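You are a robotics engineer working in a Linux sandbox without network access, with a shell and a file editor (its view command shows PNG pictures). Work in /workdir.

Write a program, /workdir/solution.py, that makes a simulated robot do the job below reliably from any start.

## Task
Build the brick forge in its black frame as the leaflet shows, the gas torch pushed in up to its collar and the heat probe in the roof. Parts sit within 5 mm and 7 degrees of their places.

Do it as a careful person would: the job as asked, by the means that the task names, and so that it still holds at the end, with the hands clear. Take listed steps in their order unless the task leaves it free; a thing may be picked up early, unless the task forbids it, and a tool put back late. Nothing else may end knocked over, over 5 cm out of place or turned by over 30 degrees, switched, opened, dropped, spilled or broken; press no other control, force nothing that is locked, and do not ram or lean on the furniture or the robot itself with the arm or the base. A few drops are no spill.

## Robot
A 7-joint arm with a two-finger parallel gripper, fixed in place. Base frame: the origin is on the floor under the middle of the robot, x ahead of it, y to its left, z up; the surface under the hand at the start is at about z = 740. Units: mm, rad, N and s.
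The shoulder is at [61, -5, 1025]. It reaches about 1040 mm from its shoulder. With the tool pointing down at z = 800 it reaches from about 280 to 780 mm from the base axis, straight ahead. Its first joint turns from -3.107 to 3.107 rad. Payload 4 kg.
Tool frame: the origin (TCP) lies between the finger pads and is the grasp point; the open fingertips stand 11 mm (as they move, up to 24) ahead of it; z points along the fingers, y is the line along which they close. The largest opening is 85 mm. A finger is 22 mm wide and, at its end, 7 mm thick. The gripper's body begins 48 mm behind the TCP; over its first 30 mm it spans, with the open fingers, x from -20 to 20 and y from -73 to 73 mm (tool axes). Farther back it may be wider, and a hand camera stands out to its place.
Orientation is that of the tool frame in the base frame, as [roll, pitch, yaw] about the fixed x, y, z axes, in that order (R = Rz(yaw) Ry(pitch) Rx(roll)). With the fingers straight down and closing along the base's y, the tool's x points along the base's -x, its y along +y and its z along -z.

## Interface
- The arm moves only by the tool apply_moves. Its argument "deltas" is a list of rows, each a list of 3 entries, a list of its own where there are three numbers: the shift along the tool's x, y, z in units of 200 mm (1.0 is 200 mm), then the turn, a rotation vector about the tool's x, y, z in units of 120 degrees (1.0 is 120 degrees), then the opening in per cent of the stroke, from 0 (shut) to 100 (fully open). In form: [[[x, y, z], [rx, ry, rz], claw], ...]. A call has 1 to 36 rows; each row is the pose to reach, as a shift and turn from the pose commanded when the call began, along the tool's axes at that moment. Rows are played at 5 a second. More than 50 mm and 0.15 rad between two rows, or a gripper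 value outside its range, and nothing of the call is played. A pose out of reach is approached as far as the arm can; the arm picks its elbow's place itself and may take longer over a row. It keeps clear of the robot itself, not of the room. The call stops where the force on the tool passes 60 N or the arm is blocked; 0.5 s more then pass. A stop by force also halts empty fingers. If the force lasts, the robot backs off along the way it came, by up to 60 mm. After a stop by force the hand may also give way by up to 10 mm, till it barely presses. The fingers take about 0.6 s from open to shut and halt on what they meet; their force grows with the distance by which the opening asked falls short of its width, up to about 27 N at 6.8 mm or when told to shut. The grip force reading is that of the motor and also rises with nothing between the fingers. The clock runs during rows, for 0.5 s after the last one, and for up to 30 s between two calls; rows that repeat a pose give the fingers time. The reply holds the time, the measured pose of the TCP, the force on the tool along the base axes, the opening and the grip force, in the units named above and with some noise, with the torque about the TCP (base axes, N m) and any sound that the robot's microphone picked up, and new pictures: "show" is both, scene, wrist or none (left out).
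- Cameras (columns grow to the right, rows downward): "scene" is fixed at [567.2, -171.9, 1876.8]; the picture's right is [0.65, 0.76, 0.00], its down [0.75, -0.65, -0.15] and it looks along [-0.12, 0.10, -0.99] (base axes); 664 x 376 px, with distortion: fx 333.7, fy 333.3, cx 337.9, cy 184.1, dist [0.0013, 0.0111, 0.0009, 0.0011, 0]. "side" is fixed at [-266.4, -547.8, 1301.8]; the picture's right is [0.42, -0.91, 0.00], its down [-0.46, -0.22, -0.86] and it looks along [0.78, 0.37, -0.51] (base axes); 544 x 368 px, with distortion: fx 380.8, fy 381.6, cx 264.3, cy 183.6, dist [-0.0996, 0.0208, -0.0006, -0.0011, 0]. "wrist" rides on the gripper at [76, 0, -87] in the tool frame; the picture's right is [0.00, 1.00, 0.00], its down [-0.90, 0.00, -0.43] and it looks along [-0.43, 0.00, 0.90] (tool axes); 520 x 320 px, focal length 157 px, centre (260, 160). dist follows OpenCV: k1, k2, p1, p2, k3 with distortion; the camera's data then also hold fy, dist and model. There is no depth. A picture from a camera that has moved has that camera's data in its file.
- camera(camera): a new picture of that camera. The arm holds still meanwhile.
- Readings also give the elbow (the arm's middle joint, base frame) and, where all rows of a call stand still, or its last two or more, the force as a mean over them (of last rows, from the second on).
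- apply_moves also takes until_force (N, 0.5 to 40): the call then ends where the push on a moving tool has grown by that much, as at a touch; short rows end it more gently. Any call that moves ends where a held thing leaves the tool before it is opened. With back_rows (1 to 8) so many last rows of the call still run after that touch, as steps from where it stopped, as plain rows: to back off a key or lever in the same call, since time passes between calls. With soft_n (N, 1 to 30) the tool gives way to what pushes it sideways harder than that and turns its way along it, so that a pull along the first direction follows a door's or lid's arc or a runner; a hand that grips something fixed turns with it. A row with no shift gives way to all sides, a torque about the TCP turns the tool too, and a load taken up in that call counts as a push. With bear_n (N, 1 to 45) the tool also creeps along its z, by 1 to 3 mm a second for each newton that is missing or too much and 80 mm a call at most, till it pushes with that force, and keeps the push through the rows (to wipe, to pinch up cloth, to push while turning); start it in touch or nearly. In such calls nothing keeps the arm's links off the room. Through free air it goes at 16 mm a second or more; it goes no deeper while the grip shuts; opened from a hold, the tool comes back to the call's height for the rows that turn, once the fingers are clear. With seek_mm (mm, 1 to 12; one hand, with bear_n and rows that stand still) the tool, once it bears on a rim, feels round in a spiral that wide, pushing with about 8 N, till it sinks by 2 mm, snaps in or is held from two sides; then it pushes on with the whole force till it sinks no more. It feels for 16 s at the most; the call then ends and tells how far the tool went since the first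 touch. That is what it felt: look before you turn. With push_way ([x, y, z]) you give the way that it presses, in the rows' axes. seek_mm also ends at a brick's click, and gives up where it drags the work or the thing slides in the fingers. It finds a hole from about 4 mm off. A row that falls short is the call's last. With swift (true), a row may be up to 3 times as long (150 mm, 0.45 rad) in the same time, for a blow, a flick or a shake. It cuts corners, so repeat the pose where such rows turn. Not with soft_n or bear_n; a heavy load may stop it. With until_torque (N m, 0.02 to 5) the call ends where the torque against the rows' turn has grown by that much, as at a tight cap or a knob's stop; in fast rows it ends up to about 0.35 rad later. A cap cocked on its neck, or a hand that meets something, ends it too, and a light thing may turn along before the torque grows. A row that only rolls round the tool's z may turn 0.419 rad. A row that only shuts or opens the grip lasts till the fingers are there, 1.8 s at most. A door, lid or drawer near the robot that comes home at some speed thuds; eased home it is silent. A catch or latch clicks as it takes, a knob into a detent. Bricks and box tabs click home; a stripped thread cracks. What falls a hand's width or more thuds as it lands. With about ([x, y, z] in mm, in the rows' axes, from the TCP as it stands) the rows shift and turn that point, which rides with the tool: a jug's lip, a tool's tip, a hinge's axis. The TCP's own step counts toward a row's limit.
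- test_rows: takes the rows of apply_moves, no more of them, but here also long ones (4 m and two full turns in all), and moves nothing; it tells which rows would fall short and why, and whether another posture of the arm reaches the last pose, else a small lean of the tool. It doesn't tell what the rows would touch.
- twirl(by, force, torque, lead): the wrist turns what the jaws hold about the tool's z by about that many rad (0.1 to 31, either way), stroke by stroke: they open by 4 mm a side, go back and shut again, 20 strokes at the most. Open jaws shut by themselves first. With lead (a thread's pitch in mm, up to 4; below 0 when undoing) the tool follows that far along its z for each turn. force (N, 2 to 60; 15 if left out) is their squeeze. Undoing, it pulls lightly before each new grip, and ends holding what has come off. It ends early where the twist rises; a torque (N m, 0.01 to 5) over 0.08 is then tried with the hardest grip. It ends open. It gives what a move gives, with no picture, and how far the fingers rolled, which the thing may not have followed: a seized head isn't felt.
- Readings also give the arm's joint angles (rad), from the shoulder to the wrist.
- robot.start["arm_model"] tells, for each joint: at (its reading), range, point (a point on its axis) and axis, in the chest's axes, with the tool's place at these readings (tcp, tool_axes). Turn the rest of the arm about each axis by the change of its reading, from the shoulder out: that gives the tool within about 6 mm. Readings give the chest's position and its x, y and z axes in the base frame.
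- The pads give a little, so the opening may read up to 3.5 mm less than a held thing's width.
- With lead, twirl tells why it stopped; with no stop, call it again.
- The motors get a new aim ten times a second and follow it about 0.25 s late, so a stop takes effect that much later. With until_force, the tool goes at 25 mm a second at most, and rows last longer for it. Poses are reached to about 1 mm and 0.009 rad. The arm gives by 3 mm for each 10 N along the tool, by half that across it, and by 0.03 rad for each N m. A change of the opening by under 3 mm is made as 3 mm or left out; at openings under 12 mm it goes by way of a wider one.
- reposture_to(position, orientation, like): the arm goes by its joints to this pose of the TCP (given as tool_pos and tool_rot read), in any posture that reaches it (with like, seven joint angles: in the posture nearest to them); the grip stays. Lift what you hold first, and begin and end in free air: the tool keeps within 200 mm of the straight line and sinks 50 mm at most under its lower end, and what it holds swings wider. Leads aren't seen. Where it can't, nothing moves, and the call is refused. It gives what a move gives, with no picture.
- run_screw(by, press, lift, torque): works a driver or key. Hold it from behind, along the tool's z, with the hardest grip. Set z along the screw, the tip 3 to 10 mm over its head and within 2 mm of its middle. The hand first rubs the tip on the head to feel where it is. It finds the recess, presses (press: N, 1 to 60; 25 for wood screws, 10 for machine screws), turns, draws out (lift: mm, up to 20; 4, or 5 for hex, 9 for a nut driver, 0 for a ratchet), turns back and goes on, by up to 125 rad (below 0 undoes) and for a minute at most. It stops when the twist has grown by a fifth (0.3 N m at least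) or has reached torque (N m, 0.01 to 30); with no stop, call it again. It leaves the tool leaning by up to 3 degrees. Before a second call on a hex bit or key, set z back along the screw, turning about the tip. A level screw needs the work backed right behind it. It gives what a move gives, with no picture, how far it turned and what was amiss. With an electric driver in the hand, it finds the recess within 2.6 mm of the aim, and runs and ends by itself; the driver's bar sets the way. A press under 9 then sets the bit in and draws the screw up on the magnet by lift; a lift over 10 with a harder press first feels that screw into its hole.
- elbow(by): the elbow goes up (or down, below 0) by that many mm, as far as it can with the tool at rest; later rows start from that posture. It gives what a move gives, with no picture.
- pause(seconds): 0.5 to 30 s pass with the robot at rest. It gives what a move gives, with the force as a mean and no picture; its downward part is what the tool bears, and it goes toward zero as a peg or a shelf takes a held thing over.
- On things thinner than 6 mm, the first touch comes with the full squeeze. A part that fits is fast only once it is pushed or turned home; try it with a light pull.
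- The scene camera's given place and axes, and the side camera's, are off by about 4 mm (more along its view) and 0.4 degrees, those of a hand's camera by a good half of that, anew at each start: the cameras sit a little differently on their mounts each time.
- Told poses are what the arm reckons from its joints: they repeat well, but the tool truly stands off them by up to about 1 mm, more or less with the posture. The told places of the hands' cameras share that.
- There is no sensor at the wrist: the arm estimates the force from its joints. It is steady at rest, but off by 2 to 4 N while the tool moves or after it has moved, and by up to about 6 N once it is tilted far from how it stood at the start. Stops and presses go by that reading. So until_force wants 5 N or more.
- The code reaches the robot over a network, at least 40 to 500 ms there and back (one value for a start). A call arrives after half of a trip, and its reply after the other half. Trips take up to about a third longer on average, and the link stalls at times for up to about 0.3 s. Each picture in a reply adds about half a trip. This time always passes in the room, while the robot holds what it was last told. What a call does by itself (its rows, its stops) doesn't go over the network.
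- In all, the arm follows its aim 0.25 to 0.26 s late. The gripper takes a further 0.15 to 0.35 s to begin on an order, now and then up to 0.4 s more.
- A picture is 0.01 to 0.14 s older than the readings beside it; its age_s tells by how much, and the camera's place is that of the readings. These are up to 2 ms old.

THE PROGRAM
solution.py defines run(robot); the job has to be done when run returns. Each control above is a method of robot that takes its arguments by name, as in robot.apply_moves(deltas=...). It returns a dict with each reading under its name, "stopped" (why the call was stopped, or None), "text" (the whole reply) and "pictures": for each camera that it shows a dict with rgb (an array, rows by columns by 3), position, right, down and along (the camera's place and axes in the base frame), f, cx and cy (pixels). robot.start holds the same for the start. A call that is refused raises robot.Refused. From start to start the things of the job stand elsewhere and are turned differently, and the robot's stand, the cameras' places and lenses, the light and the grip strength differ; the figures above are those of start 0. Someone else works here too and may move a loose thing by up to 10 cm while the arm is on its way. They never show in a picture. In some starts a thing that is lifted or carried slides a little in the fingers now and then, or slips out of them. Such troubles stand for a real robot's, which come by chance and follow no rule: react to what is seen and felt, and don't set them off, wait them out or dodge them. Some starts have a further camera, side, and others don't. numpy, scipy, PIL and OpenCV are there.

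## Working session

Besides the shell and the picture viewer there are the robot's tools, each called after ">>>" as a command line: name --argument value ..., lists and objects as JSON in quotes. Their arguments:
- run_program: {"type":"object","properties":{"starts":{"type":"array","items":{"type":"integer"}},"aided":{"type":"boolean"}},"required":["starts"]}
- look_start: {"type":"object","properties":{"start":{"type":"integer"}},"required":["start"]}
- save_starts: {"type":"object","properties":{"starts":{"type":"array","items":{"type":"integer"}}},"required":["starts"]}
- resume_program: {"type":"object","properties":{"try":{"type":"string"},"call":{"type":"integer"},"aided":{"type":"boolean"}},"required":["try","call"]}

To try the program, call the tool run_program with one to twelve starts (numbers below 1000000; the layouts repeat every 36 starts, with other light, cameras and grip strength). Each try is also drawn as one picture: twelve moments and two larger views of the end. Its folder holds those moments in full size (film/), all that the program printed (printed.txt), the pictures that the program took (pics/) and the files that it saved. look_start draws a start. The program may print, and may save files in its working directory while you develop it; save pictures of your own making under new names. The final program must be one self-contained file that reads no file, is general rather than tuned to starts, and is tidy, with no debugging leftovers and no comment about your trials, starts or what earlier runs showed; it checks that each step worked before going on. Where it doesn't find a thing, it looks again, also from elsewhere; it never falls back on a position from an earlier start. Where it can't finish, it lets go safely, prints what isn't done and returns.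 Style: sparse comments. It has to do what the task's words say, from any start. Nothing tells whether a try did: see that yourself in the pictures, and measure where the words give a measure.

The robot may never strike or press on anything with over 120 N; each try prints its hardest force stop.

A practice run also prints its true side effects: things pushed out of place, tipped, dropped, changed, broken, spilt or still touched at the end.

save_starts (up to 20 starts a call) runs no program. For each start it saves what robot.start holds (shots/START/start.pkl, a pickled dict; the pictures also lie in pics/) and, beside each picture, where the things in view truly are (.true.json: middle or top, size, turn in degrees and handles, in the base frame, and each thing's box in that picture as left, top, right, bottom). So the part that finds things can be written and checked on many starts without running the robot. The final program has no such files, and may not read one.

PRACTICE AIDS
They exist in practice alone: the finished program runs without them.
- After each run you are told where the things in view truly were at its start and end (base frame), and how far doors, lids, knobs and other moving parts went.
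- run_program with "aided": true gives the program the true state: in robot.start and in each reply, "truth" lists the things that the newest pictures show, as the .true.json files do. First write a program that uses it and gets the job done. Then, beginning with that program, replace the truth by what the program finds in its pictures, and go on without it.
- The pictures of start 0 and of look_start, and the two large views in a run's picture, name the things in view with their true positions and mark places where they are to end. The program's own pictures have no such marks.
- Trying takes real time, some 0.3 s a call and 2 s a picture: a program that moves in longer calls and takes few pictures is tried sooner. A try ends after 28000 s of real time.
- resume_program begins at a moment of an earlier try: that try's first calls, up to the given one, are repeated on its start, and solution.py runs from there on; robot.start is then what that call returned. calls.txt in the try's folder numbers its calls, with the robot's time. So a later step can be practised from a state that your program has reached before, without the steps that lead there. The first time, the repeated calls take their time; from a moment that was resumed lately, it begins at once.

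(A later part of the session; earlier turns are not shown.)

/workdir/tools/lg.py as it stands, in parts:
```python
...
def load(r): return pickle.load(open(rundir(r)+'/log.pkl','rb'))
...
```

```bash
cd /workdir; sed -n '/^class Job/,$p' solution.py | sed -n '1,460p'
```

```text
class Job:
    def __init__(self, robot):
        self.arm = Arm(robot)
        self.kin = self.arm.kin
        self.world = self.span = self.home = self.held = self.grip = self.G = self.width = None
        self.stands, self.harmless, self.cleared, self.searches = [], [], False, 0

    # -------- looking

    def table_span(self):
        """The bearings from the shoulder between which the scene camera shows the table."""
        view = View(self.arm.robot.start["pictures"]["scene"], Camera())
        a, r = np.meshgrid(np.linspace(-1.9, 1.9, 190), np.linspace(450, 750, 30))
        P = np.dstack([r * np.cos(a), r * np.sin(a), 0 * r]) + [*self.kin.shoulder[:2], TABLE]
        view.camera.learn_table([view], P)
        tone, ok = view.sample(view.tone, P)
        return np.percentile(a[ok & view.camera.is_table(tone)], [3, 97])

    def look_round(self, places):
        poses = []
        for share, far, lean in places:
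            out = heading(np.interp(share, (0, 1), self.span))
            eye = far * out + [*self.kin.shoulder[:2], TABLE + 400]
            poses.append(self.arm.aimed(eye, np.tan(lean) * out - EZ, out))
        if self.home is None:
            self.home = poses[0]
            self.arm.reposture(self.home)
        views = []
        for T in poses if apart(self.arm.aim, poses[0])[0] < apart(self.arm.aim, poses[-1])[0] else poses[::-1]:
            if self.world is None:
                self.arm.play(self.kin.sweep(self.arm.aim, T), 85)
            else:
                self.travel(T, 85)
            views.append(self.arm.look())
        return views

    def first_survey(self):
        self.span = self.table_span()
        views = self.look_round(ROUND)
        self.arm.camera.learn_table(views, grid(flat(*heading(self.span.mean())[:2] * 550, 0), (300, 300))[::3, ::3])
        for again in (True, False):
            table, half = find_table(views)
            finder = Finder(views, table, half, [])
            leaflet = finder.fixture(LEAFLET, Boxes([7, 0, 0], [7, 210, 5]), 3, turns=(-0.5, 0.5), colour="steel")
            frame = finder.fixture(FRAME, FRAME.boxes, 8, turns=(0, 2 * np.pi))
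            if frame or not again:
                break
            views += self.look_round(OTHER_ROUND)
        if not frame:
            raise Trouble("the frame is not in sight")
        large = [frame] + [t for shape in (WALL, CROWN, ROOF, HEARTH) for t in finder.bricks(shape, 1, 0.5)]
        fit(large, [STANDING] * len(large), views, finder.known, (3, 2, 2, 1.5), spread(0.45, 0.0009))
        self.world = World(self.kin, table, half)
        self.world.frame, self.world.loose = frame, large[1:]
        self.world.fixed = self.stands = [leaflet] if leaflet else []
        self.take_stock(views)
        views += self.measure_frame(views)
        if not self.take_stock(views):
            self.take_stock(views + self.look_round(OTHER_ROUND))

    def measure_frame(self, views):
        """Close views with the hand turned three ways tell the frame's place and the camera's own."""
        world, close = self.world, []
        middle = apply(world.frame.T, (-20, -30, 0))
        for turn in (-1.8, 0, 1.8):
            x = heading(azimuth(middle - self.kin.shoulder) + turn)
            T = self.arm.aimed(middle + 45 * x + 255 * EZ, -EZ, x)
            if world.reachable([T]):
                self.travel(T)
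                close.append(self.arm.look())
        still = [t for t in world.loose if not t.shape.is_round]
        fit([world.frame] + still, [STANDING] * (1 + len(still)), views + close, world.things,
            (10, 8, 6, 5, 4, 3, 3, 2, 2, 1.5, 1.5, 1.2), spread(2.5, 0.005))
        return close

    def take_stock(self, views):
        """Keeps the loose parts that the views show where they were and seeks the rest; tells whether all are found."""
        world = self.world
        kept = [t for t in world.loose if stays(t, views, world.things)]
        finder = Finder(views, world.table, world.half, world.forge + self.stands + kept)
        for step in world.undone[:1]:
            if step.shape.is_round and finder.missing(step.shape):
                way = step.way(world, step.goals(world)[0])
                finder.best_of([Thing(step.shape, T) for T in through(way[1], way[2:], 9)])
        for (sure, colour), shape in itertools.product(((0.7, None), (0.8, "any")), PARTS):
            if not shape.is_round:
                finder.bricks(shape, 3, sure, colour)
        if not any(t.shape is HOLDER for t in self.stands):
            self.stands += filter(None, [finder.fixture(HOLDER, HOLDER.boxes.pick([0]), 69, (10, 35))])
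        for shape in sorted(PARTS, key=lambda s: not s.is_round):
            places = [Thing(shape, step.goals(world)[0]) for step in world.undone[:1] if step.shape is shape]
            while finder.missing(shape) and (finder.anywhere(shape) or finder.best_of(places[:1])):
                places = []
        world.loose = [t for t in finder.known if t.shape in PARTS and t not in world.forge]
        if not any(t.shape is CRADLE for t in self.stands):
            self.stands += filter(None, [finder.cradle(next((t for t in world.loose if t.shape is TORCH), None))])
        world.fixed, self.cleared = self.stands + finder.leftovers(), False
        for thing in world.loose:
            for refine in (slide, roll, note_holes):
                refine(thing, views, world.things)
        return not any(finder.missing(shape) for shape in PARTS)

    def check_placed(self, views):
        """Counts those placed parts as loose again that the views show out of their places; tells whether all stay.

        What is built in below the eaves is held by the frame, and too little of it shows to judge by."""
        world, count = self.world, len(self.world.placed)
        for step, covered in reversed([(step, world.covering(step)) for step in world.placed]):
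            thing = world.placed[step]
            good, total = edge_count(thing, views, world.things)
            if total < (200 if covered else 60) or covered and step.T[2, 3] < EAVES:
                continue
            others, best = [t for t in world.things if t is not thing], thing
            for tie, refine in ((spread((6, 6, 0.3), (0.003, 0.003, 0.06)), slide), (FREE, slide), (FREE, shake)):
                twin = Thing(step.shape, best.T)
                fit([twin], [tie], views, others, (4, 3, 2, 1.5, 1.5))
                refine(twin, views, others)
                better = edge_count(twin, views, others)[0]
                if better > good + 0.15 * total + 20:
                    best, good = twin, better
            moved = best is not thing and not step.seated(world, best, 1.0)
            faint = not covered and (good / total < 0.42 or good / total + agreement(best, views, others) < 1.2)
            if moved or not covered:
                thing.T = best.T
            if moved or faint or shows_through(thing, views, others):
                print(f"the {step.name} is out of its place")
                world.unplace(step)
        return len(world.placed) == count

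    def survey(self, spot):
        """Seeks what has been lost or moved about the spot, and where a part is missing, from more places."""
        views = self.look_about(spot) + self.look_round(ROUND)
        near = np.linalg.norm((spot - self.world.frame.at)[:2]) < 250
        for again in (True, False):
            complete = self.take_stock(views)
            if (near or not again) and not self.check_placed(views):
                complete = self.take_stock(views)
            if complete or not again:
                break
            views += self.look_round(OTHER_ROUND) + self.look_into_forge()

    def look_into_forge(self):
        """Slanting views from the four sides of the forge, from other bearings each time."""
        frame, self.searches = self.world.frame, self.searches + 1
        bearings = azimuth(frame.T[:3, 0]) + 0.6 * (self.searches - 1) + np.arange(4) * np.pi / 2
        return [view for bearing in bearings
                for view in self.look_from(frame.at + 210 * heading(bearing) + 290 * EZ, frame.at + 50 * EZ)]

    def look_from(self, eye, target):
        """A view of the target from about the eye's place, if the arm can get there."""
        out, solid = heading(azimuth(eye - self.kin.shoulder)), self.world.solid()
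        for lean, turn in itertools.product((0, 0.3, 0.55), (0, 0.8, -0.8, 1.6, -1.6, 2.4, -2.4)):
            T = self.arm.aimed(eye, np.tan(lean) * out - EZ, rot(EZ * turn) @ out)
            x, y, z = apply(inv(T @ self.arm.lens), target)
            if abs(x) < 1.1 * z and -0.65 * z < y < 0 and self.world.reachable([T]):
                if hand(85).at(T).gap(solid) > 15 and self.world.route(self.arm.aim, T, hand(85), solid):
                    self.travel(T, 85)
                    return [self.arm.look()]
        return []

    def look_about(self, point):
        """Close views of the point from three sides."""
        views = []
        for turn in (-2.0, 0, 2.0):
            x = heading(azimuth(point - self.kin.shoulder) + turn)
            for lean in (0, 0.25, 0.5):
                z = np.tan(lean) * heading(azimuth(point - self.kin.shoulder)) - EZ
                T = self.arm.aimed([*(point + 95 * x)[:2], TABLE + 300], z, x)
                if self.world.reachable([T]) and self.world.route(self.arm.aim, T, hand(85), self.world.solid()):
                    self.travel(T, 85)
                    views.append(self.arm.look())
                    break
        return views

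    def wall_for(self, step, walls):
        """Tells the two walls apart by the hole, looking at their sides till it has been seen."""
        for wall, side in itertools.product(sorted(walls, key=lambda t: t.hole[1]), (1, -1)):
            if max(t.hole @ (1, -0.25) for t in walls) < 0.1:
                views = self.look_from(wall.at + 150 * side * wall.T[:3, 1] + 190 * EZ, wall.at)
                slide(wall, views, self.world.things)
                note_holes(wall, views, self.world.things)
        if max(t.hole[1] for t in walls) < 0.25:
            raise Trouble("the walls cannot be told apart")
        plain, drilled = sorted(walls, key=lambda t: (t.hole[0] + 0.03) / (t.hole[1] + 0.2))
        return drilled if step is DRILLED else plain

    def part_for(self, step):
        world = self.world
        parts = [t for t in world.loose if t.shape is step.shape]
        if len(parts) < (sum(s.shape is WALL for s in world.undone) if step.shape is WALL else 1):
            self.uncover()
            raise Trouble(f"the {step.name} is not in sight")
        if step.shape is WALL and len(parts) == 2:
            return self.wall_for(step, parts)
        return min(parts, key=lambda t: np.linalg.norm(t.at - step.goals(world)[0][:3, 3]))

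    def confirm(self, thing, view):
        """Refines a loose thing's place from a close view, and checks that nothing about it has been moved."""
        world, before = self.world, thing.T
        tie = STANDING if world.bed(thing) else spread((6, 6, 0.7), (0.02, 0.02, 0.1))
        fit([thing], [tie], [view], world.things, (8, 5, 3, 2, 1.5))
        slide(thing, [view], world.things)
        if apart(before, thing.T)[0] > 15 or support(thing, [view], world.things) < 0.55 \
                or agreement(thing, [view], world.things) < 0.48:
            thing.T = before
            raise Trouble(f"the {thing.name} is not where it was")
        note_holes(thing, [view], world.things)
        spots = [p for p in strange_spots(view, thing.at, world)
                 if all(np.linalg.norm(p - q) > 30 for q in self.harmless)]
        self.harmless += spots
        if spots:
            raise Trouble(f"something new lies near the {thing.name}")

    def see_held(self, view):
        """Finds how the held thing has slid or swivelled between the fingers; tells whether it could be made out."""
        pad = apply(view.tool, EZ * (fingertip(self.width) - 10))
        self.held.T = view.tool @ inv(self.G)
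        seen = track_held(self.held, facing(pad, view.tool[:3, 1], -EZ), view, self.world.things)
        self.G = inv(self.held.T) @ view.tool
        return seen

    def see_forge(self, view):
        """The arm's own errors change with its posture, so the forge is placed anew in the present view."""
        tie = spread((0.25, 0.25, 0.1), (1e-4, 1e-4, 0.002))
        fit([self.world.forge], [tie], [view], self.world.things, (2.5, 1.5, 1.2))

    # -------- moving

    def body(self, jaws=0):
        """The hand and what it holds, in the tool frame."""
        if self.held:
            return Boxes.join([hand(round(self.width)), self.held.shape.boxes.at(inv(self.G))])
        return hand(round(max(self.arm.opening, jaws)))

    def travel(self, T, jaws=None):
        rows = self.world.route(self.arm.aim, T, self.body(jaws or 0), self.world.solid(self.held))
        if rows is None:
            raise Trouble("no free way for the arm")
        arrived = self.arm.cruise(rows, jaws)
        self.check_hold()
        if not arrived:
            raise Trouble("the arm was stopped on its way")

    def check_hold(self):
        if self.held and self.arm.opening < self.width - 6:
            thing, self.held = self.held, None
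            self.world.loose.remove(thing)
            self.arm.grip(self.width)
            raise Trouble(f"the {thing.name} has slipped out of the fingers")

    def take(self, thing, grip, step):
        """Picks the thing up; tells whether the grip still served once the thing had been seen from close by."""
        arm = self.arm
        for _ in range(3):
            self.travel(grip.approach[-1], 85)
            self.confirm(thing, arm.look())
            grip = self.world.grip_for(thing, step, near=grip.T) or self.world.grip_for(thing, step, TIGHT, near=grip.T)
            if grip is None:
                return False
            far, angle = apart(arm.aim, grip.approach[-1])
            if far < 30 and angle < 0.15:
                break
        self.travel(grip.approach[-1], grip.opening)
        self.world.failed.append(grip.T)
        arm.follow(grip.approach[-2::-1] + [grip.T], until_force=8)
        if apart(arm.T, grip.T)[0] > 3.2:
            arm.follow([grip.approach[-1]])
            raise Trouble(f"the fingers met something on their way to the {thing.name}")
        arm.grip(0)
        if not -4.5 < arm.opening - grip.width < 3 + 60 * grip.lean:
            arm.grip(grip.opening)
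            arm.follow(grip.approach)
            raise Trouble(f"the fingers did not close on the {thing.name}")
        self.held, self.grip, self.width = thing, grip, grip.width
        self.G = grip.G @ pose(apply(inv(grip.T), arm.T[:3, 3]) * [1, 0, 1])
        first_try = all(apart(T, grip.T)[0] > 40 for T in self.world.failed[:-1])
        if first_try and not grip.lean and not (self.see_held(arm.look()) and apart(self.G, grip.G)[0] < 12):
            self.let_go(grip.approach, grip.opening)
            raise Trouble(f"the {thing.name} is not between the fingers as it should be")
        self.world.failed.pop()
        arm.follow(grip.lift)
        self.check_hold()
        self.see_held(arm.look())
        return True

    def let_go(self, out, opening=None):
        self.held = None
        self.arm.grip(opening or self.width + RELEASE)
        self.arm.follow(out)

    def set_aside(self, away=NOTHING):
        """Sets the held thing on the table. One that has swivelled too far is swivelled back by its touch."""
        thing, arm, world = self.held, self.arm, self.world
        for G, avoid in itertools.product((self.G, self.grip.G), (away, NOTHING)):
            place = world.parking(thing, G, self.width, avoid)
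            if place:
                break
        else:
            raise Trouble(f"no room to set the {thing.name} down")
        goal, out = place
        upright = G is self.G
        self.travel(world.raised(goal @ G, self.body(), OVERHEAD + 4))
        seen = self.see_held(arm.look())
        T = goal @ (self.G if upright else G)
        if seen and upright:
            arm.follow([shifted(T, 30 * EZ)])
        arm.follow([shifted(T, -(1.5 if seen else 10) * EZ)], until_force=6)
        self.check_hold()
        thing.T = goal
        self.let_go([shifted(P, arm.aim[:3, 3] - out[0][:3, 3]) for P in out[1:]])

    def seat(self, step):
        """Brings the held part to its place and lets go; tells whether the way it is held allowed that."""
        world, arm, thing = self.world, self.arm, self.held
        plan = world.seating(step, self.G, self.width, world.solid(thing), -1.0)
        if plan is None or arm.opening > self.width + 1.2:  # wider than the part: it is cocked between the pads
            return False
        goal, axes = plan[1], world.frame.T[:3, :3]
        way = step.way(world, goal @ self.G)
        self.travel(way[0])
        for nudge in step.nudges:
            if arm.follow(way[1:2], until_force=9):
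                arm.reckon()
            self.check_hold()
            view = arm.look()
            seen = self.see_held(view)
            self.see_forge(view)
            goal = step.nearest(world, goal)
            T = shifted(goal @ self.G, axes @ nudge)
            plan = seen and world.put(step.way(world, T), self.width, world.solid(thing), -1.0)
            if not plan:
                break
            way = step.way(world, T)
            arm.follow(way[1:] + [shifted(way[-1], 1.2 * axes @ step.inward)], until_force=9)
            self.check_hold()
            self.see_held(arm.look())
            if step.seated(world, thing):
                thing.T = goal
                self.let_go(plan[1])
                return True
            detours = [apart(a, arm.T)[0] + apart(b, arm.T)[0] - apart(a, b)[0] for a, b in zip(way, way[1:])]
            if arm.follow(way[max(np.argmin(detours), 1):0:-1], until_force=15):
                arm.reckon()
        arm.follow(way[:1])
        if plan:
            raise Trouble(f"the {step.name} does not go into its place")
        return False

    def see_placed(self, step, thing):
        world, view = self.world, self.arm.look()
        fit([thing], [spread((2, 2, 0.5), (0.01, 0.01, 0.03))], [view], world.things, (4, 3, 2, 1.5))
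        if support(thing, [view], world.things) < 0.45 or shows_through(thing, [view], world.things):
            raise Trouble(f"the {step.name} is not seen in its place")

    def shove(self, push):
        arm = self.arm
        self.travel(push.down[0], 85)
        self.confirm(push.thing, arm.look())
        arm.grip(0)
        if arm.follow(push.down[1:], until_force=8):
            arm.follow([push.end], until_force=12)
        arm.follow([shifted(T, arm.aim[:3, 3] - push.end[:3, 3]) for T in push.up])
        self.survey(arm.aim[:3, 3])

    def carry_out(self, move):
        if isinstance(move, Push):
            self.shove(move)
        elif self.take(move.thing, move.grip, move.step):
            if move.step and self.seat(move.step):
                self.see_placed(move.step, move.thing)
            else:
                self.set_aside(move.away)

    def uncover(self):
        """Sets aside one of the loose things that do not rest on the table, as a missing part may lie under it."""
        moves = (self.world.aside(t, NOTHING) for t in self.world.loose if not self.world.bed(t))
        for move in itertools.islice(filter(None, moves), 1):
            self.carry_out(move)

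    def clear_hand(self):
        """Lifts the hand, brings the arm back into its usual posture and sets down what is held."""
        arm, world, body = self.arm, self.world, self.body()
        way_up = itertools.takewhile(lambda T: self.kin.ease(T) > -0.03, world.rise(arm.aim, EZ, body))
        arm.follow(list(way_up), until_force=15)
        if not (arm.in_posture and world.route(arm.aim, self.home, body, world.solid(self.held))):
            arm.follow([world.raised(arm.aim, body, 270)])
            arm.reposture(self.home)
        self.check_hold()
        if self.held:
            self.set_aside()

    def advance(self, step):
        """Makes one move toward the step's end, or counts it as done if its part is in place."""
        world, part, move = self.world, self.part_for(step), None
        if not step.seated(world, part, 0.5):
            moves = () if self.cleared else (world.aside(t, NOTHING) for t in world.walled_in(part))
            move = next(filter(None, moves), None)
            self.cleared = move is None
            move = move or world.next_move(step, part)
        if move:
            self.carry_out(move)
        elif step.seated(world, part, 2.5):
            world.loose.remove(part)
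            world.placed[step] = part
        else:
            raise Trouble(f"the {step.name} cannot be reached")

    def build(self):
        self.first_survey()
        world, troubled = self.world, False
        moves, troubles = collections.Counter(), collections.Counter()
        while world.undone:
            step = world.undone[0]
            moves[step] += 1
            if moves[step] > 30 or max(troubles.values(), default=0) > 6:
                raise Trouble(f"the {step.name} could not be placed")
            try:
                if troubled:
                    spot = self.arm.aim[:3, 3]
                    self.clear_hand()
                    self.survey(spot)
                    troubled = False
                self.advance(world.undone[0])
                if not world.undone:
                    self.check_placed(self.look_about(world.frame.at))
            except (Trouble, self.arm.robot.Refused) as trouble:
                print(f"{step.name}: {trouble}")
                troubles[step, str(trouble)] += 1
                troubled = True

    def withdraw(self):
        """Leaves the hand empty and clear of everything."""
        if self.held:
            try:
                self.clear_hand()
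            except Trouble:
                if self.held:
                    self.arm.follow([shifted(self.arm.aim, (TABLE - self.arm.aim[2, 3]) * EZ)], until_force=6)
                    self.let_go([shifted(self.arm.aim, 100 * EZ)])
        if self.world:
            self.travel(self.world.raised(self.arm.aim, self.body(), 280, 480))


def run(robot):
    job = Job(robot)
    for part in (job.build, job.withdraw):
        try:
            part()
        except Exception as trouble:  # whatever it is, the hand must still let go and withdraw
            print(f"stopped: {trouble}")
    undone = [step.name for step in (job.world.undone if job.world else STEPS)]
    print("not done: " + ", ".join(undone) if undone else "the forge is built")
```

```bash
cd /workdir; ls runs/058_start18015/pics | grep png | tail -50 | tr '\n' ' '; cat tools/seq.py
```

```text
435_wrist.png 438_wrist.png 442_wrist.png 448_wrist.png 453_wrist.png 459_wrist.png 463_wrist.png 469_wrist.png 473_wrist.png 476_wrist.png 479_wrist.png 482_wrist.png 485_wrist.png 490_wrist.png 496_wrist.png 503_wrist.png 514_wrist.png 519_wrist.png 522_wrist.png 529_wrist.png 533_wrist.png 537_wrist.png 544_wrist.png 549_wrist.png 552_wrist.png 557_wrist.png 561_wrist.png 565_wrist.png 569_wrist.png 573_wrist.png 578_wrist.png 584_wrist.png 590_wrist.png 593_wrist.png 598_wrist.png 606_wrist.png 611_wrist.png 614_wrist.png 621_wrist.png 624_wrist.png 628_wrist.png 633_wrist.png 639_wrist.png 642_wrist.png 648_wrist.png 652_wrist.png 656_wrist.png 659_wrist.png 663_wrist.png 667_wrist.png """seq.py run: lists looks with the calls between; seq.py run a,b,c: sheet"""
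import glob,cv2,numpy as np,sys,json
d=glob.glob(f'/workdir/runs/{sys.argv[1]}')[0]
L=[l.split() for l in open(d+'/calls.txt')]
f=sorted(glob.glob(d+'/pics/*wrist.png'),key=lambda p:int(p.split('/')[-1].split('_')[0])); f=[p for p in f if not p.endswith('/000_wrist.png')]
if len(sys.argv)==2:
    print(' '.join(f"{i}:{np.round(json.load(open(p[:-4]+'.json'))['position']).astype(int).tolist()}".replace(' ','') for i,p in enumerate(f)))
else:
    ims=[]
    for i in eval(sys.argv[2]):
        im=np.uint8(255*(cv2.imread(f[i])/255)**0.75); cv2.putText(im,str(i),(4,16),0,0.6,(0,255,0),1); ims.append(im)
    while len(ims)%3: ims.append(0*ims[0])
    cv2.imwrite(sys.argv[3] if len(sys.argv)>3 else '/tmp/s.png',np.vstack([np.hstack(ims[k:k+3]) for k in range(0,len(ims),3)]))
```

```bash
cd /workdir/tools; python3 - 058_start18015 < seq.py | tr ' ' '\n' | tail -48 | tr '\n' ' '; n=$(ls ../runs/058_start18015/pics/*wrist.png | grep -v '/000_' | wc -l); echo; echo $n; python3 - 058_start18015 "list(range($n-36,$n-18))" < seq.py
```

```text
95:[590,58,934] 96:[662,101,970] 97:[661,96,926] 98:[650,67,1040] 99:[758,185,1040] 100:[605,235,1039] 101:[500,-131,1140] 102:[478,193,1140] 103:[457,338,1140] 104:[579,38,1140] 105:[500,-277,1140] 106:[675,-16,875] 107:[666,89,880] 108:[534,433,1005] 109:[532,359,946] 110:[535,365,902] 111:[535,365,1002] 112:[330,253,947] 113:[335,252,918] 114:[328,252,962] 115:[637,-117,965] 116:[636,-122,921] 117:[636,-123,1020] 118:[480,171,964] 119:[485,171,935] 120:[480,171,980] 121:[526,116,1040] 122:[613,251,1040] 123:[454,274,1039] 124:[508,64,979] 125:[510,82,942] 126:[510,82,987] 127:[443,455,984] 128:[527,280,1026] 129:[528,280,983] 130:[528,279,1028] 131:[526,135,1029] 132:[526,134,992] 133:[526,134,1035] 134:[348,454,977] 135:[444,457,883] 136:[443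,457,983] 137:[477,95,1015] 138:[477,96,939] 139:[467,70,975] 140:[526,116,1040] 141:[613,252,1040] 142:[455,273,1040] 
143
```

View /tmp/s.png

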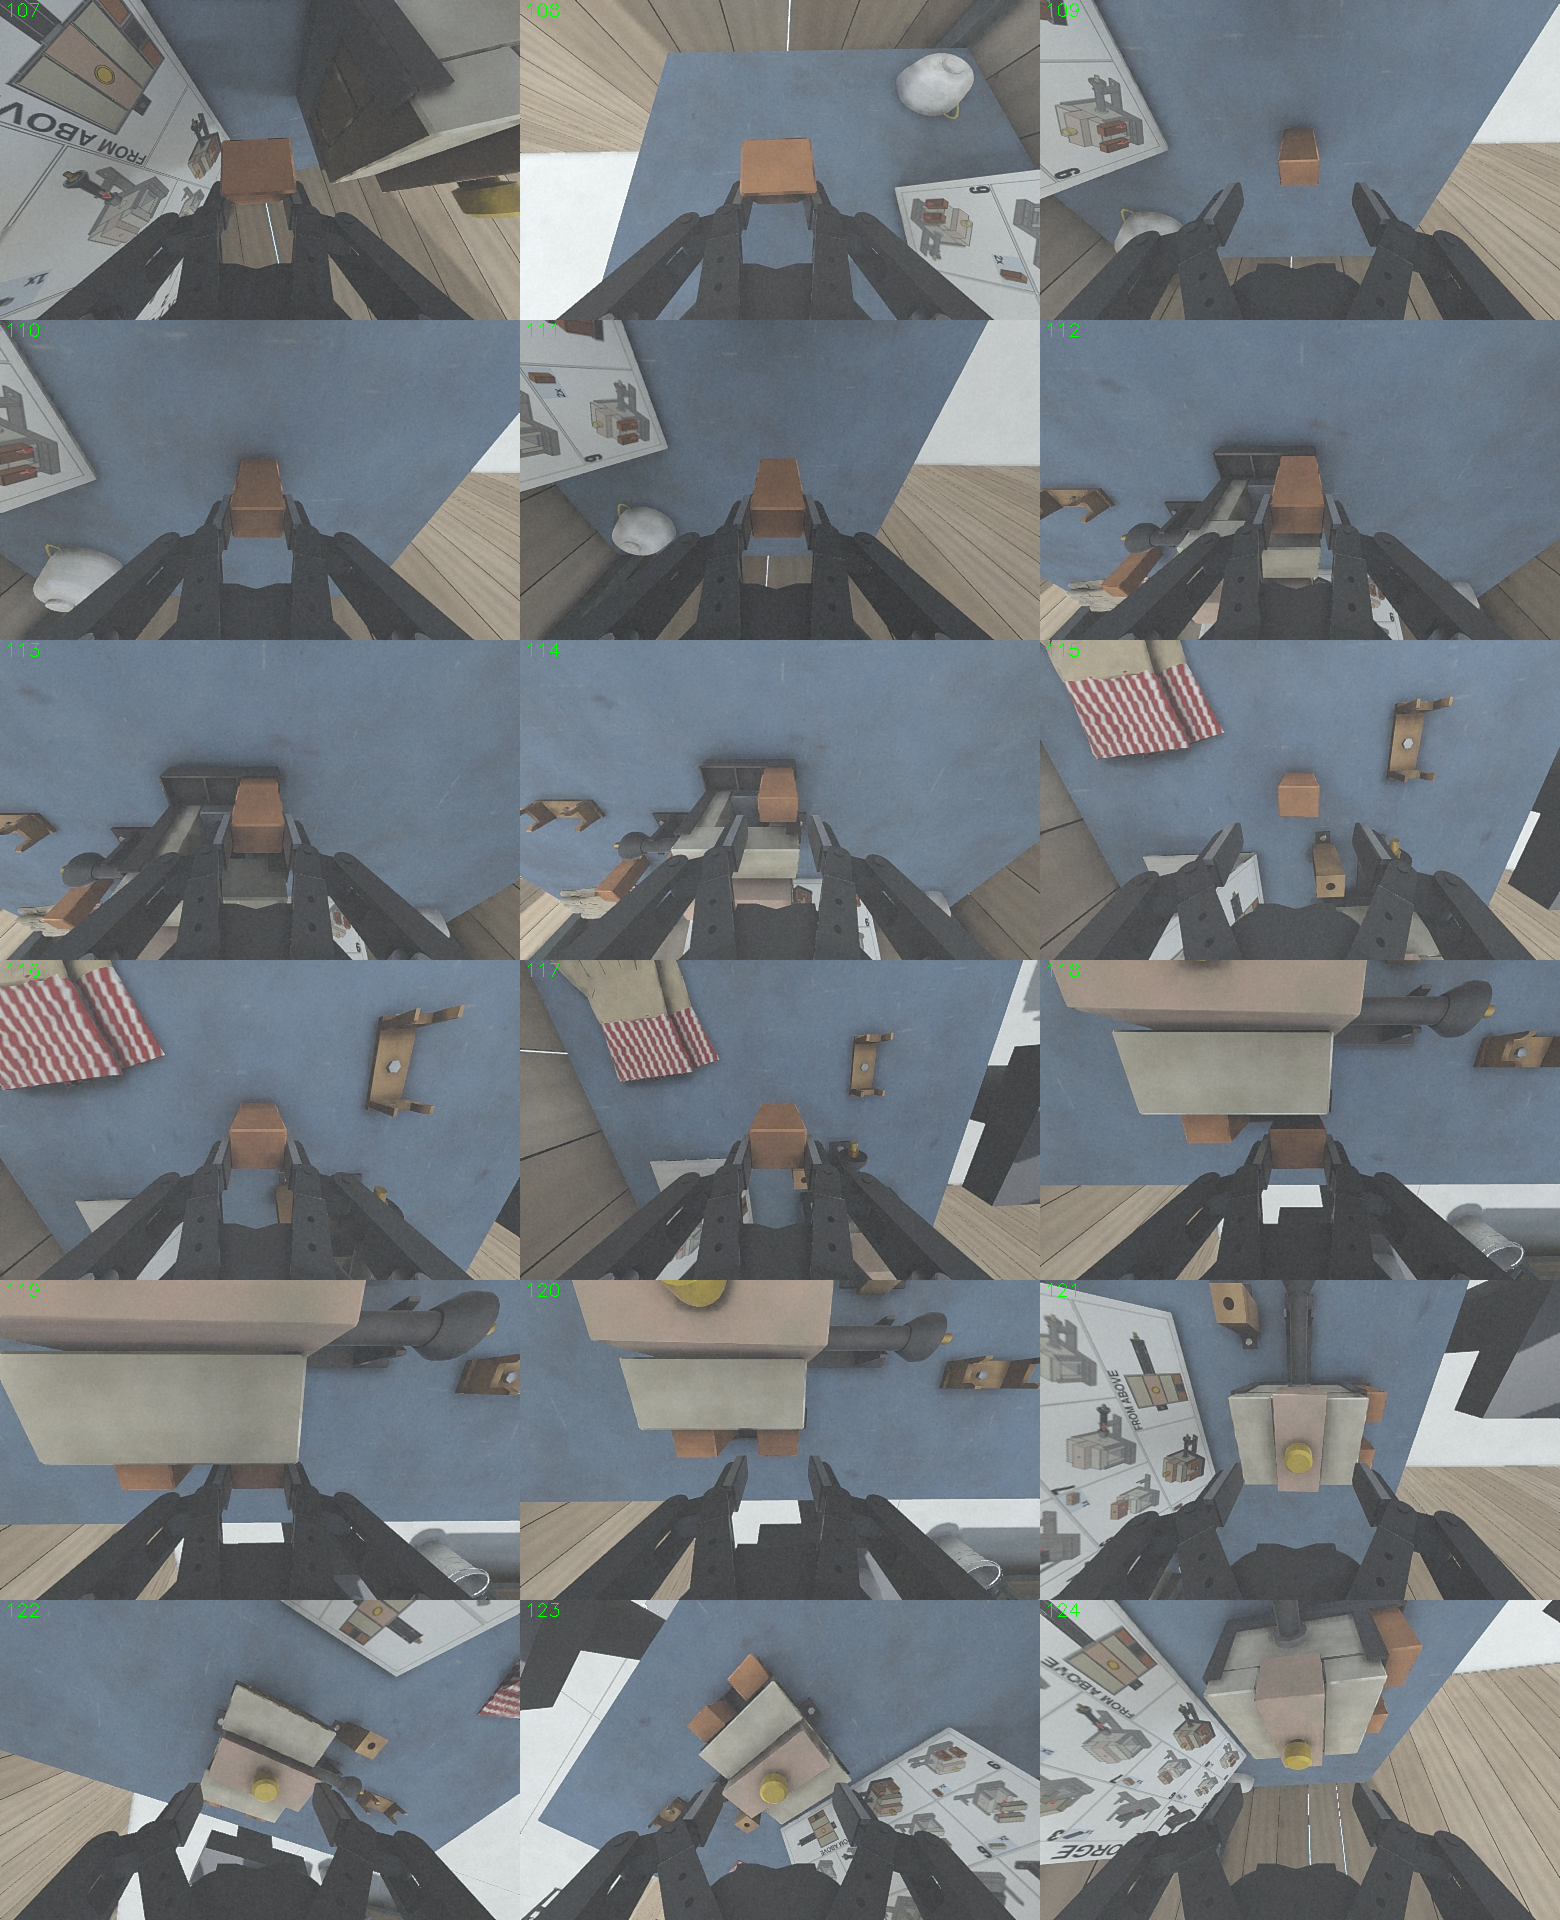

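```bash
cd /workdir/tools; python3 - 058_start18015 "list(range(93,108))" < seq.py
```

```text
(no output)
```

View /tmp/s.png

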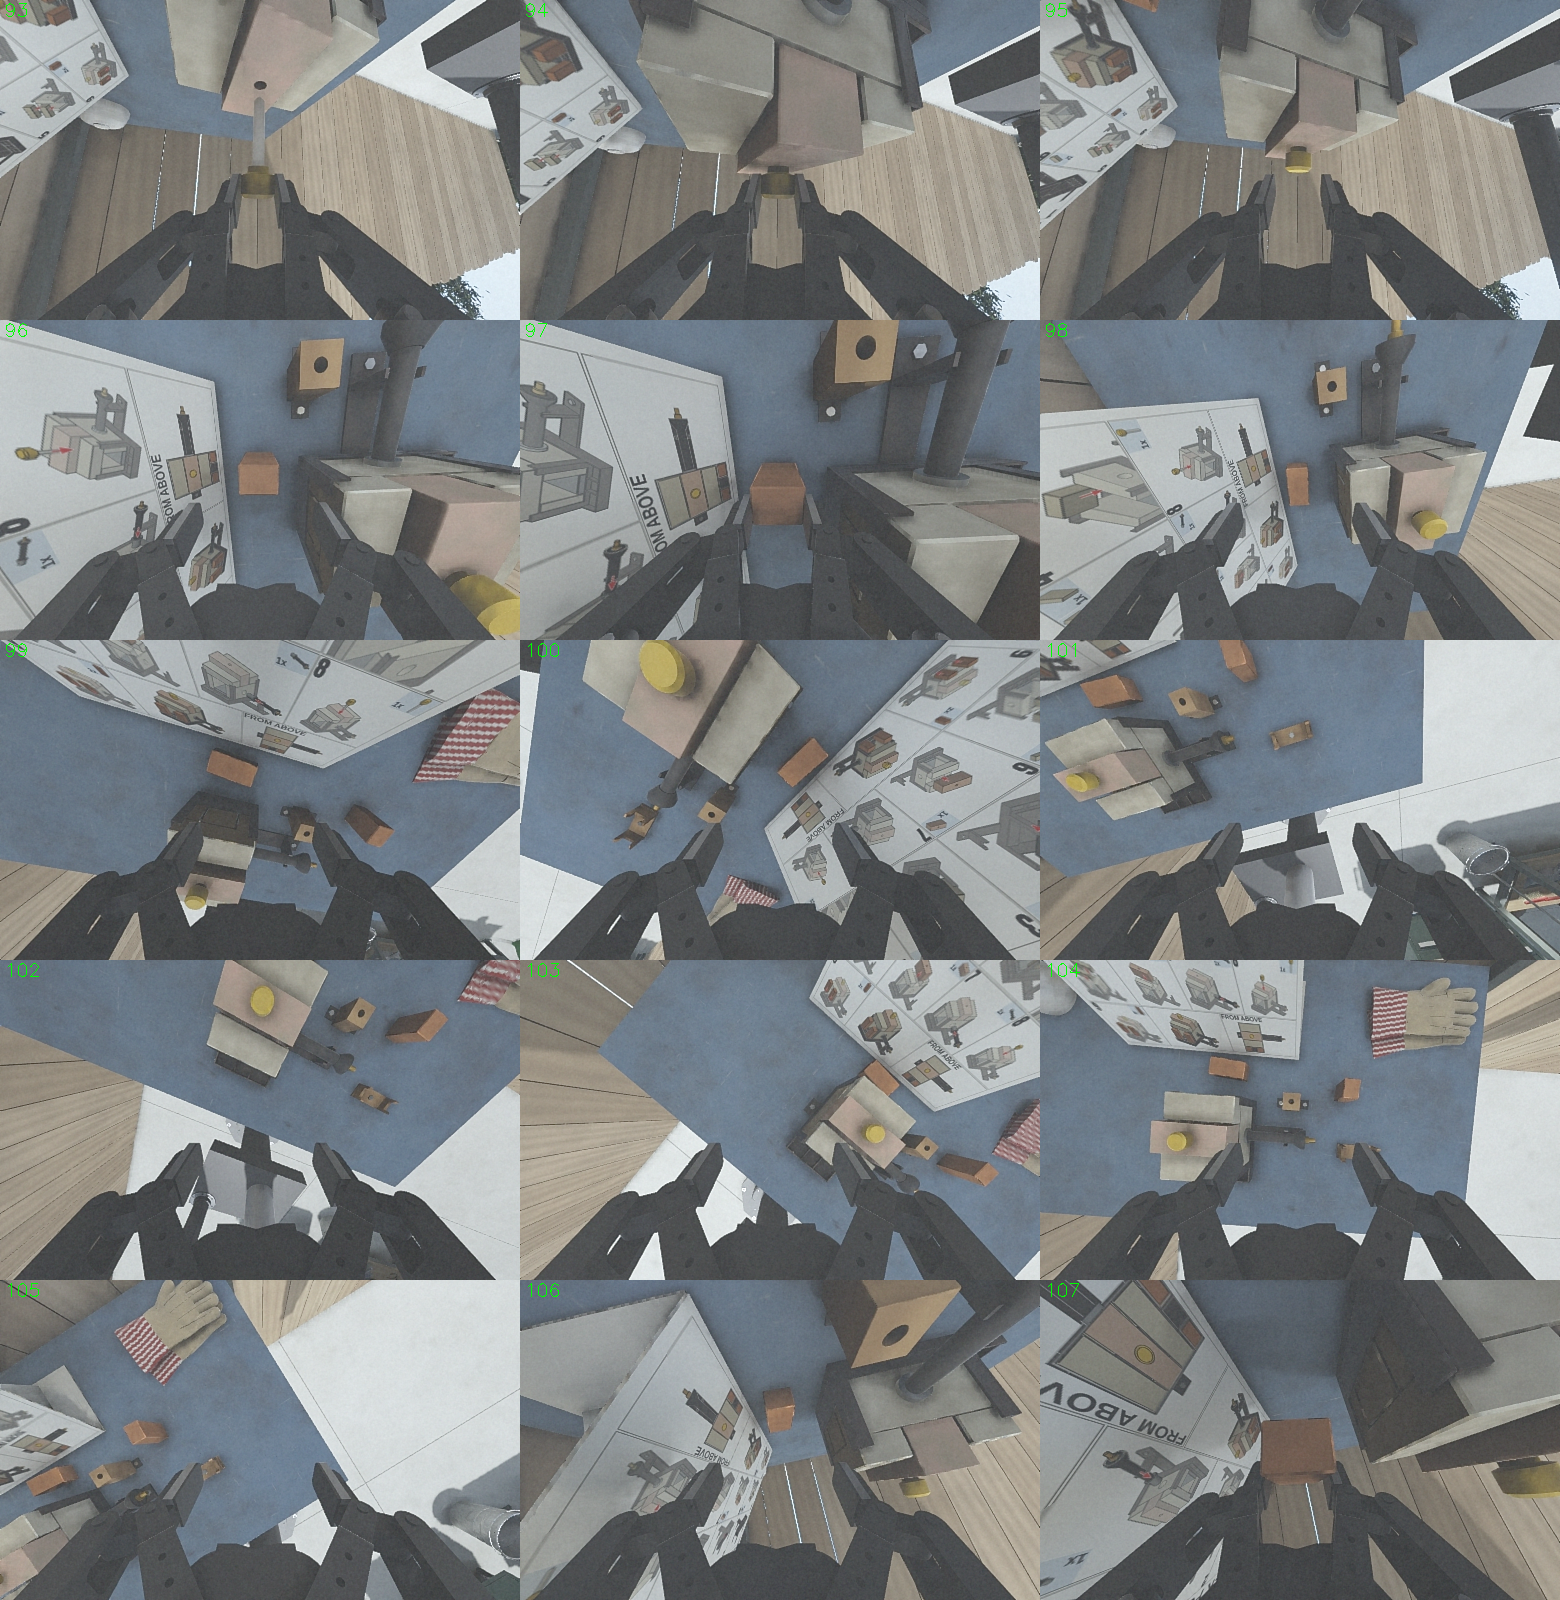

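```bash
cd /workdir/tools; cat > /tmp/knob.py <<'E'
import glob,cv2,numpy as np,sys,json
d=glob.glob('/workdir/runs/'+sys.argv[1])[0]
f=sorted(glob.glob(d+'/pics/*wrist.png'),key=lambda p:int(p.split('/')[-1].split('_')[0])); f=[p for p in f if not p.endswith('/000_wrist.png')]
for i in eval(sys.argv[2]):
    im=cv2.imread(f[i]).astype(float); j=json.load(open(f[i][:-4]+'.json'))
    b,g,r=cv2.split(cv2.GaussianBlur(im,(0,0),0.8))
    m=((g>1.7*b)&(r<1.35*g)&(g>35)).astype(np.uint8)
    n,l,st,c=cv2.connectedComponentsWithStats(m)
    if n<2: print(i,'none'); continue
    k=1+np.argmax(st[1:,4]); u,v=c[k]
    ray=np.array(j['right'])*(u-j['cx'])/j['f']+np.array(j['down'])*(v-j['cy'])/j['f']+np.array(j['along'])
    p=np.array(j['position']); out=[]
    for z in (895,): out.append(np.round(p+ray*(z-p[2])/ray[2],1))
    print(i,st[k].tolist(),np.round(p),out)
E
python3 /tmp/knob.py 058_start18015 "[95,98,99,100,101,102,103,104,106,120,121,122,123,124,140,141,142]"; sed -n '/^def hand/,/^def /p' ../solution.py; grep -n "PROBE = " -A4 ../solution.py
```

```text
95 [247, 156, 23, 15, 110] [590.  58. 934.] [array([503.2, 269.5, 895. ])]
98 [380, 193, 26, 25, 508] [ 650.   67. 1040.] [array([518.4, 220.5, 895. ])]
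99 [186, 255, 19, 12, 156] [ 758.  185. 1040.] [array([507.9, 217.9, 895. ])]
100 [120, 0, 44, 52, 1706] [ 605.  235. 1039.] [array([515.1, 211.1, 895. ])]
101 [27, 135, 32, 16, 395] [ 500. -131. 1140.] [array([532.3, 229.8, 895. ])]
102 [251, 26, 23, 29, 514] [ 478.  193. 1140.] [array([532.3, 217. , 895. ])]
103 [344, 165, 20, 17, 261] [ 457.  338. 1140.] [array([531.7, 210. , 895. ])]
104 [128, 173, 21, 17, 280] [ 579.   38. 1140.] [array([526.6, 226.4, 895. ])]
106 [390, 208, 18, 8, 63] [675. -16. 875.] [array([583.4, 123.7, 895. ])]
120 [143, 0, 61, 25, 996] [480. 171. 980.] [array([520.8, 206.1, 895. ])]
121 [245, 165, 27, 27, 553] [ 526.  116. 1040.] [array([528.8, 208.1, 895. ])]
122 [253, 181, 25, 19, 366] [ 613.  251. 1040.] [array([518.4, 202.6, 895. ])]
123 [241, 177, 25, 25, 454] [ 454.  274. 1039.] [array([528.9, 197.5, 895. ])]
124 [245, 147, 26, 21, 365] [508.  64. 979.] [array([529.7, 222.2, 895. ])]
140 [248, 170, 24, 27, 523] [ 526.  116. 1040.] [array([527.7, 214.8, 895. ])]
141 [246, 179, 26, 20, 368] [ 613.  252. 1040.] [array([517.1, 210.1, 895. ])]
142 [244, 170, 25, 27, 497] [ 455.  273. 1040.] [array([526.2, 204.7, 895. ])]
def hand(opening, camera=True):
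    """The gripper, its camera and the wrist in the tool frame."""
    h, tip = opening / 2, fingertip(opening)
    root, joint = np.array([0, 13.2, -77.5]), np.array([0, h + 7.5, tip - 44.5])
    crank = np.array([0, 30.6, -83.5]) + rot(EX * (0.7 - np.arcsin((h - 5.5) / 57.3))) @ [0, 31.5, -3.75]
    heel = joint + [0, 18, -6.5]
    links = [(root, joint, 19.5, 6), (crank, heel, 13.5, 5.5), (heel, joint + [0, 0, 8], 13.5, 5.5),
             (crank, np.array([0, 30.6, -83.5]), 12, 7)]
    side = Boxes.join([Boxes((a + b) / 2, [wide, thick, np.linalg.norm(b - a) / 2 + 0.7 * thick],
                             facing(a, b - a, EX)[:3, :3]) for a, b, wide, thick in links]
                      + [Boxes.spans([(-11, 11, h, h + 7.5, tip - 38, tip), (-8, 8, h, h + 12, tip - 38, tip - 11)])])
    body = [(-37, 37, -20, 20, -90, -65.5), (-35, 35, -40, 40, -105, -72)]
    if camera:
        body += [(-38, 38, -44, 44, -150, -88), (36, 98, -23, 23, -125, -76), (-47, 47, -47, 47, -330, -145),
                 (30, 85, -48, 48, -205, -145)]
    return Boxes.join([side, side.at(pose(R=rot(EZ * np.pi))), Boxes.spans(body)])


class Thing:
    def __init__(self, shape, T):
        self.shape, self.T, self.name = shape, T, shape.name
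        self.hole = np.zeros(2)

    @property
    def boxes(self):
        return self.shape.boxes.at(self.T)

    @property
    def at(self):
        return self.T[:3, 3]


# The frame's axes: x toward its back, y away from the torch rest, origin on the table under the chamber's middle.
FLOOR, LEDGE, RIM, POST = 14.0, 19.5, 27.0, 110.0
CRADLED = 36.0
FRAME = Shape("frame", Boxes.spans(mirrored([
    (-117, 80, 61.5, 64.5, 0, RIM), (-77, 77, 28.3, 62, 0, LEDGE), (-115, -79, 16.5, 19.5, 0, 23.5),
    (63.5, 80, 61.5, 64.5, 0, POST), (77, 80, 49, 64.5, 0, POST),
    (-80, -63.5, 61.5, 64.5, 0, POST), (-80, -77, 49, 64.5, 0, POST)]) + [
    (-117, 80, -64.5, 64.5, 0, FLOOR), (77, 80, -64.5, 64.5, 0, 50), (-80, -77, -64.5, 64.5, 0, 23.5),
    (-117, -114, -64.5, 64.5, 0, RIM), (-20, 20, -185, 90, 0, 4.5), (-18, 18, -152, -144, 0, 47),
    (-18, -11.3, -152, -144, 0, 63), (11.3, 18, -152, -144, 0, 63)]), colour="iron", outline_only=True)
HOLDER = Shape("probe stand", Boxes.spans([(-18, 18, -18, 18, 0, 70), (-12, 12, -40, 40, 0, 3)]), colour="wood")
CRADLE = Shape("torch stand", Boxes.spans(mirrored([
    (-18, 18, 35, 43, 0, 25), (-18, -12, 35, 43, 0, 43), (12, 18, 35, 43, 0, 43)]) + [(-18, 18, -43, 43, 0, 5)]),
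    colour="wood")
LEAFLET = Shape("leaflet", Boxes([0, 0, 151], [1, 210, 151]).at(pose(R=rot(EY * 0.506))), outline_only=True)

HEARTH = brick("hearth slab", (152, 55, 22), "slate")
WALL = brick("wall brick", (152, 32, 76), "sand")
BACK = brick("back brick", (32, 54, 59.5), "sand")
ROOF = brick("roof brick", (48, 121, 32), "sand")
CROWN = brick("drilled roof brick", (52, 121, 52), "pink")
DOOR = brick("door brick", (32, 40, 82), "red")
# Both point along +x. Marks: a colour, where along the axis and how far beside it, and its weight.
TORCH = Shape("gas torch", profile=[
    (-90, 0), (-90, 4.8), (-75, 4.8), (-75, 7.5), (-68.5, 7.5), (-68.5, 20.5), (-61.2, 20.5), (-42, 10.5), (54, 10.5),
    (54, 16.6), (59.5, 16.6), (59.5, 12.5), (89, 12.5), (90, 11.5), (90, 0)], marks=[
    ("steel", (66, 75, 84), 0, 0.45), ("iron", range(-64, 50, 8), 0, 0.4), ("brass", (-85, -78), 0, 0.25),
    ("iron", range(-35, 50, 12), 22, -0.2)], rests=[pose(EZ * 18.7, rot(EY * 0.029))])
PROBE = Shape("heat probe", profile=[
    (-44.5, 0), (-44.5, 12), (-42, 14), (-26.5, 14), (-26.5, 9), (-19.5, 9), (-19.5, 5), (39.8, 5), (44.5, 1.5),
    (44.5, 0)], marks=[("yellow", (-39, -31), 0, 0.5), ("steel", range(-12, 40, 7), 0, 0.5)],
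    rests=[pose(EZ * 10.4, rot(EY * 0.135))])
PARTS = {WALL: 2, CROWN: 1, ROOF: 2, HEARTH: 1, DOOR: 2, BACK: 1, PROBE: 1, TORCH: 1}


# ---------------------------------------------------------------- pictures

# Colours in full light and in shade against the table's: log brightness, log red/blue, log green.
TONE = np.float32([[1 / 3, 1 / 3, 1 / 3], [1, 0, -1], [-0.5, 1, -0.5]])
PALETTE = {
    "table": ((0.12, 0.0, 0.0), (-0.6, -0.02, 0.0), 0.05),
    "sand": ((0.5, 0.42, 0.04), (-0.55, 0.28, 0.012), 0.04),
    "pink": ((0.45, 0.51, -0.014), (-0.5, 0.36, -0.028), 0.04),
    "red": ((0.1, 0.86, -0.03), (-0.65, 0.52, -0.045), 0.08),
    "slate": ((0.03, 0.21, 0.0), (-0.65, 0.17, -0.01), 0.035),
    "iron": ((-0.3, 0.27, -0.015), (-1.1, 0.2, -0.01), 0.06),
    "wood": ((0.15, 0.72, 0.04), (-0.6, 0.52, 0.01), 0.06),
    "steel": ((0.9, 0.23, 0.0), (0.17, 0.22, 0.0), 0.05),
    "brass": ((0.1, 0.8, 0.09), (-0.35, 0.55, 0.05), 0.11),
    "yellow": ((0.25, 1.15, 0.3), (-0.5, 0.7, 0.17), 0.16)}


def strength(step):
341:PROBE = Shape("heat probe", profile=[
342-    (-44.5, 0), (-44.5, 12), (-42, 14), (-26.5, 14), (-26.5, 9), (-19.5, 9), (-19.5, 5), (39.8, 5), (44.5, 1.5),
343-    (44.5, 0)], marks=[("yellow", (-39, -31), 0, 0.5), ("steel", range(-12, 40, 7), 0, 0.5)],
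344-    rests=[pose(EZ * 10.4, rot(EY * 0.135))])
345-PARTS = {WALL: 2, CROWN: 1, ROOF: 2, HEARTH: 1, DOOR: 2, BACK: 1, PROBE: 1, TORCH: 1}
```

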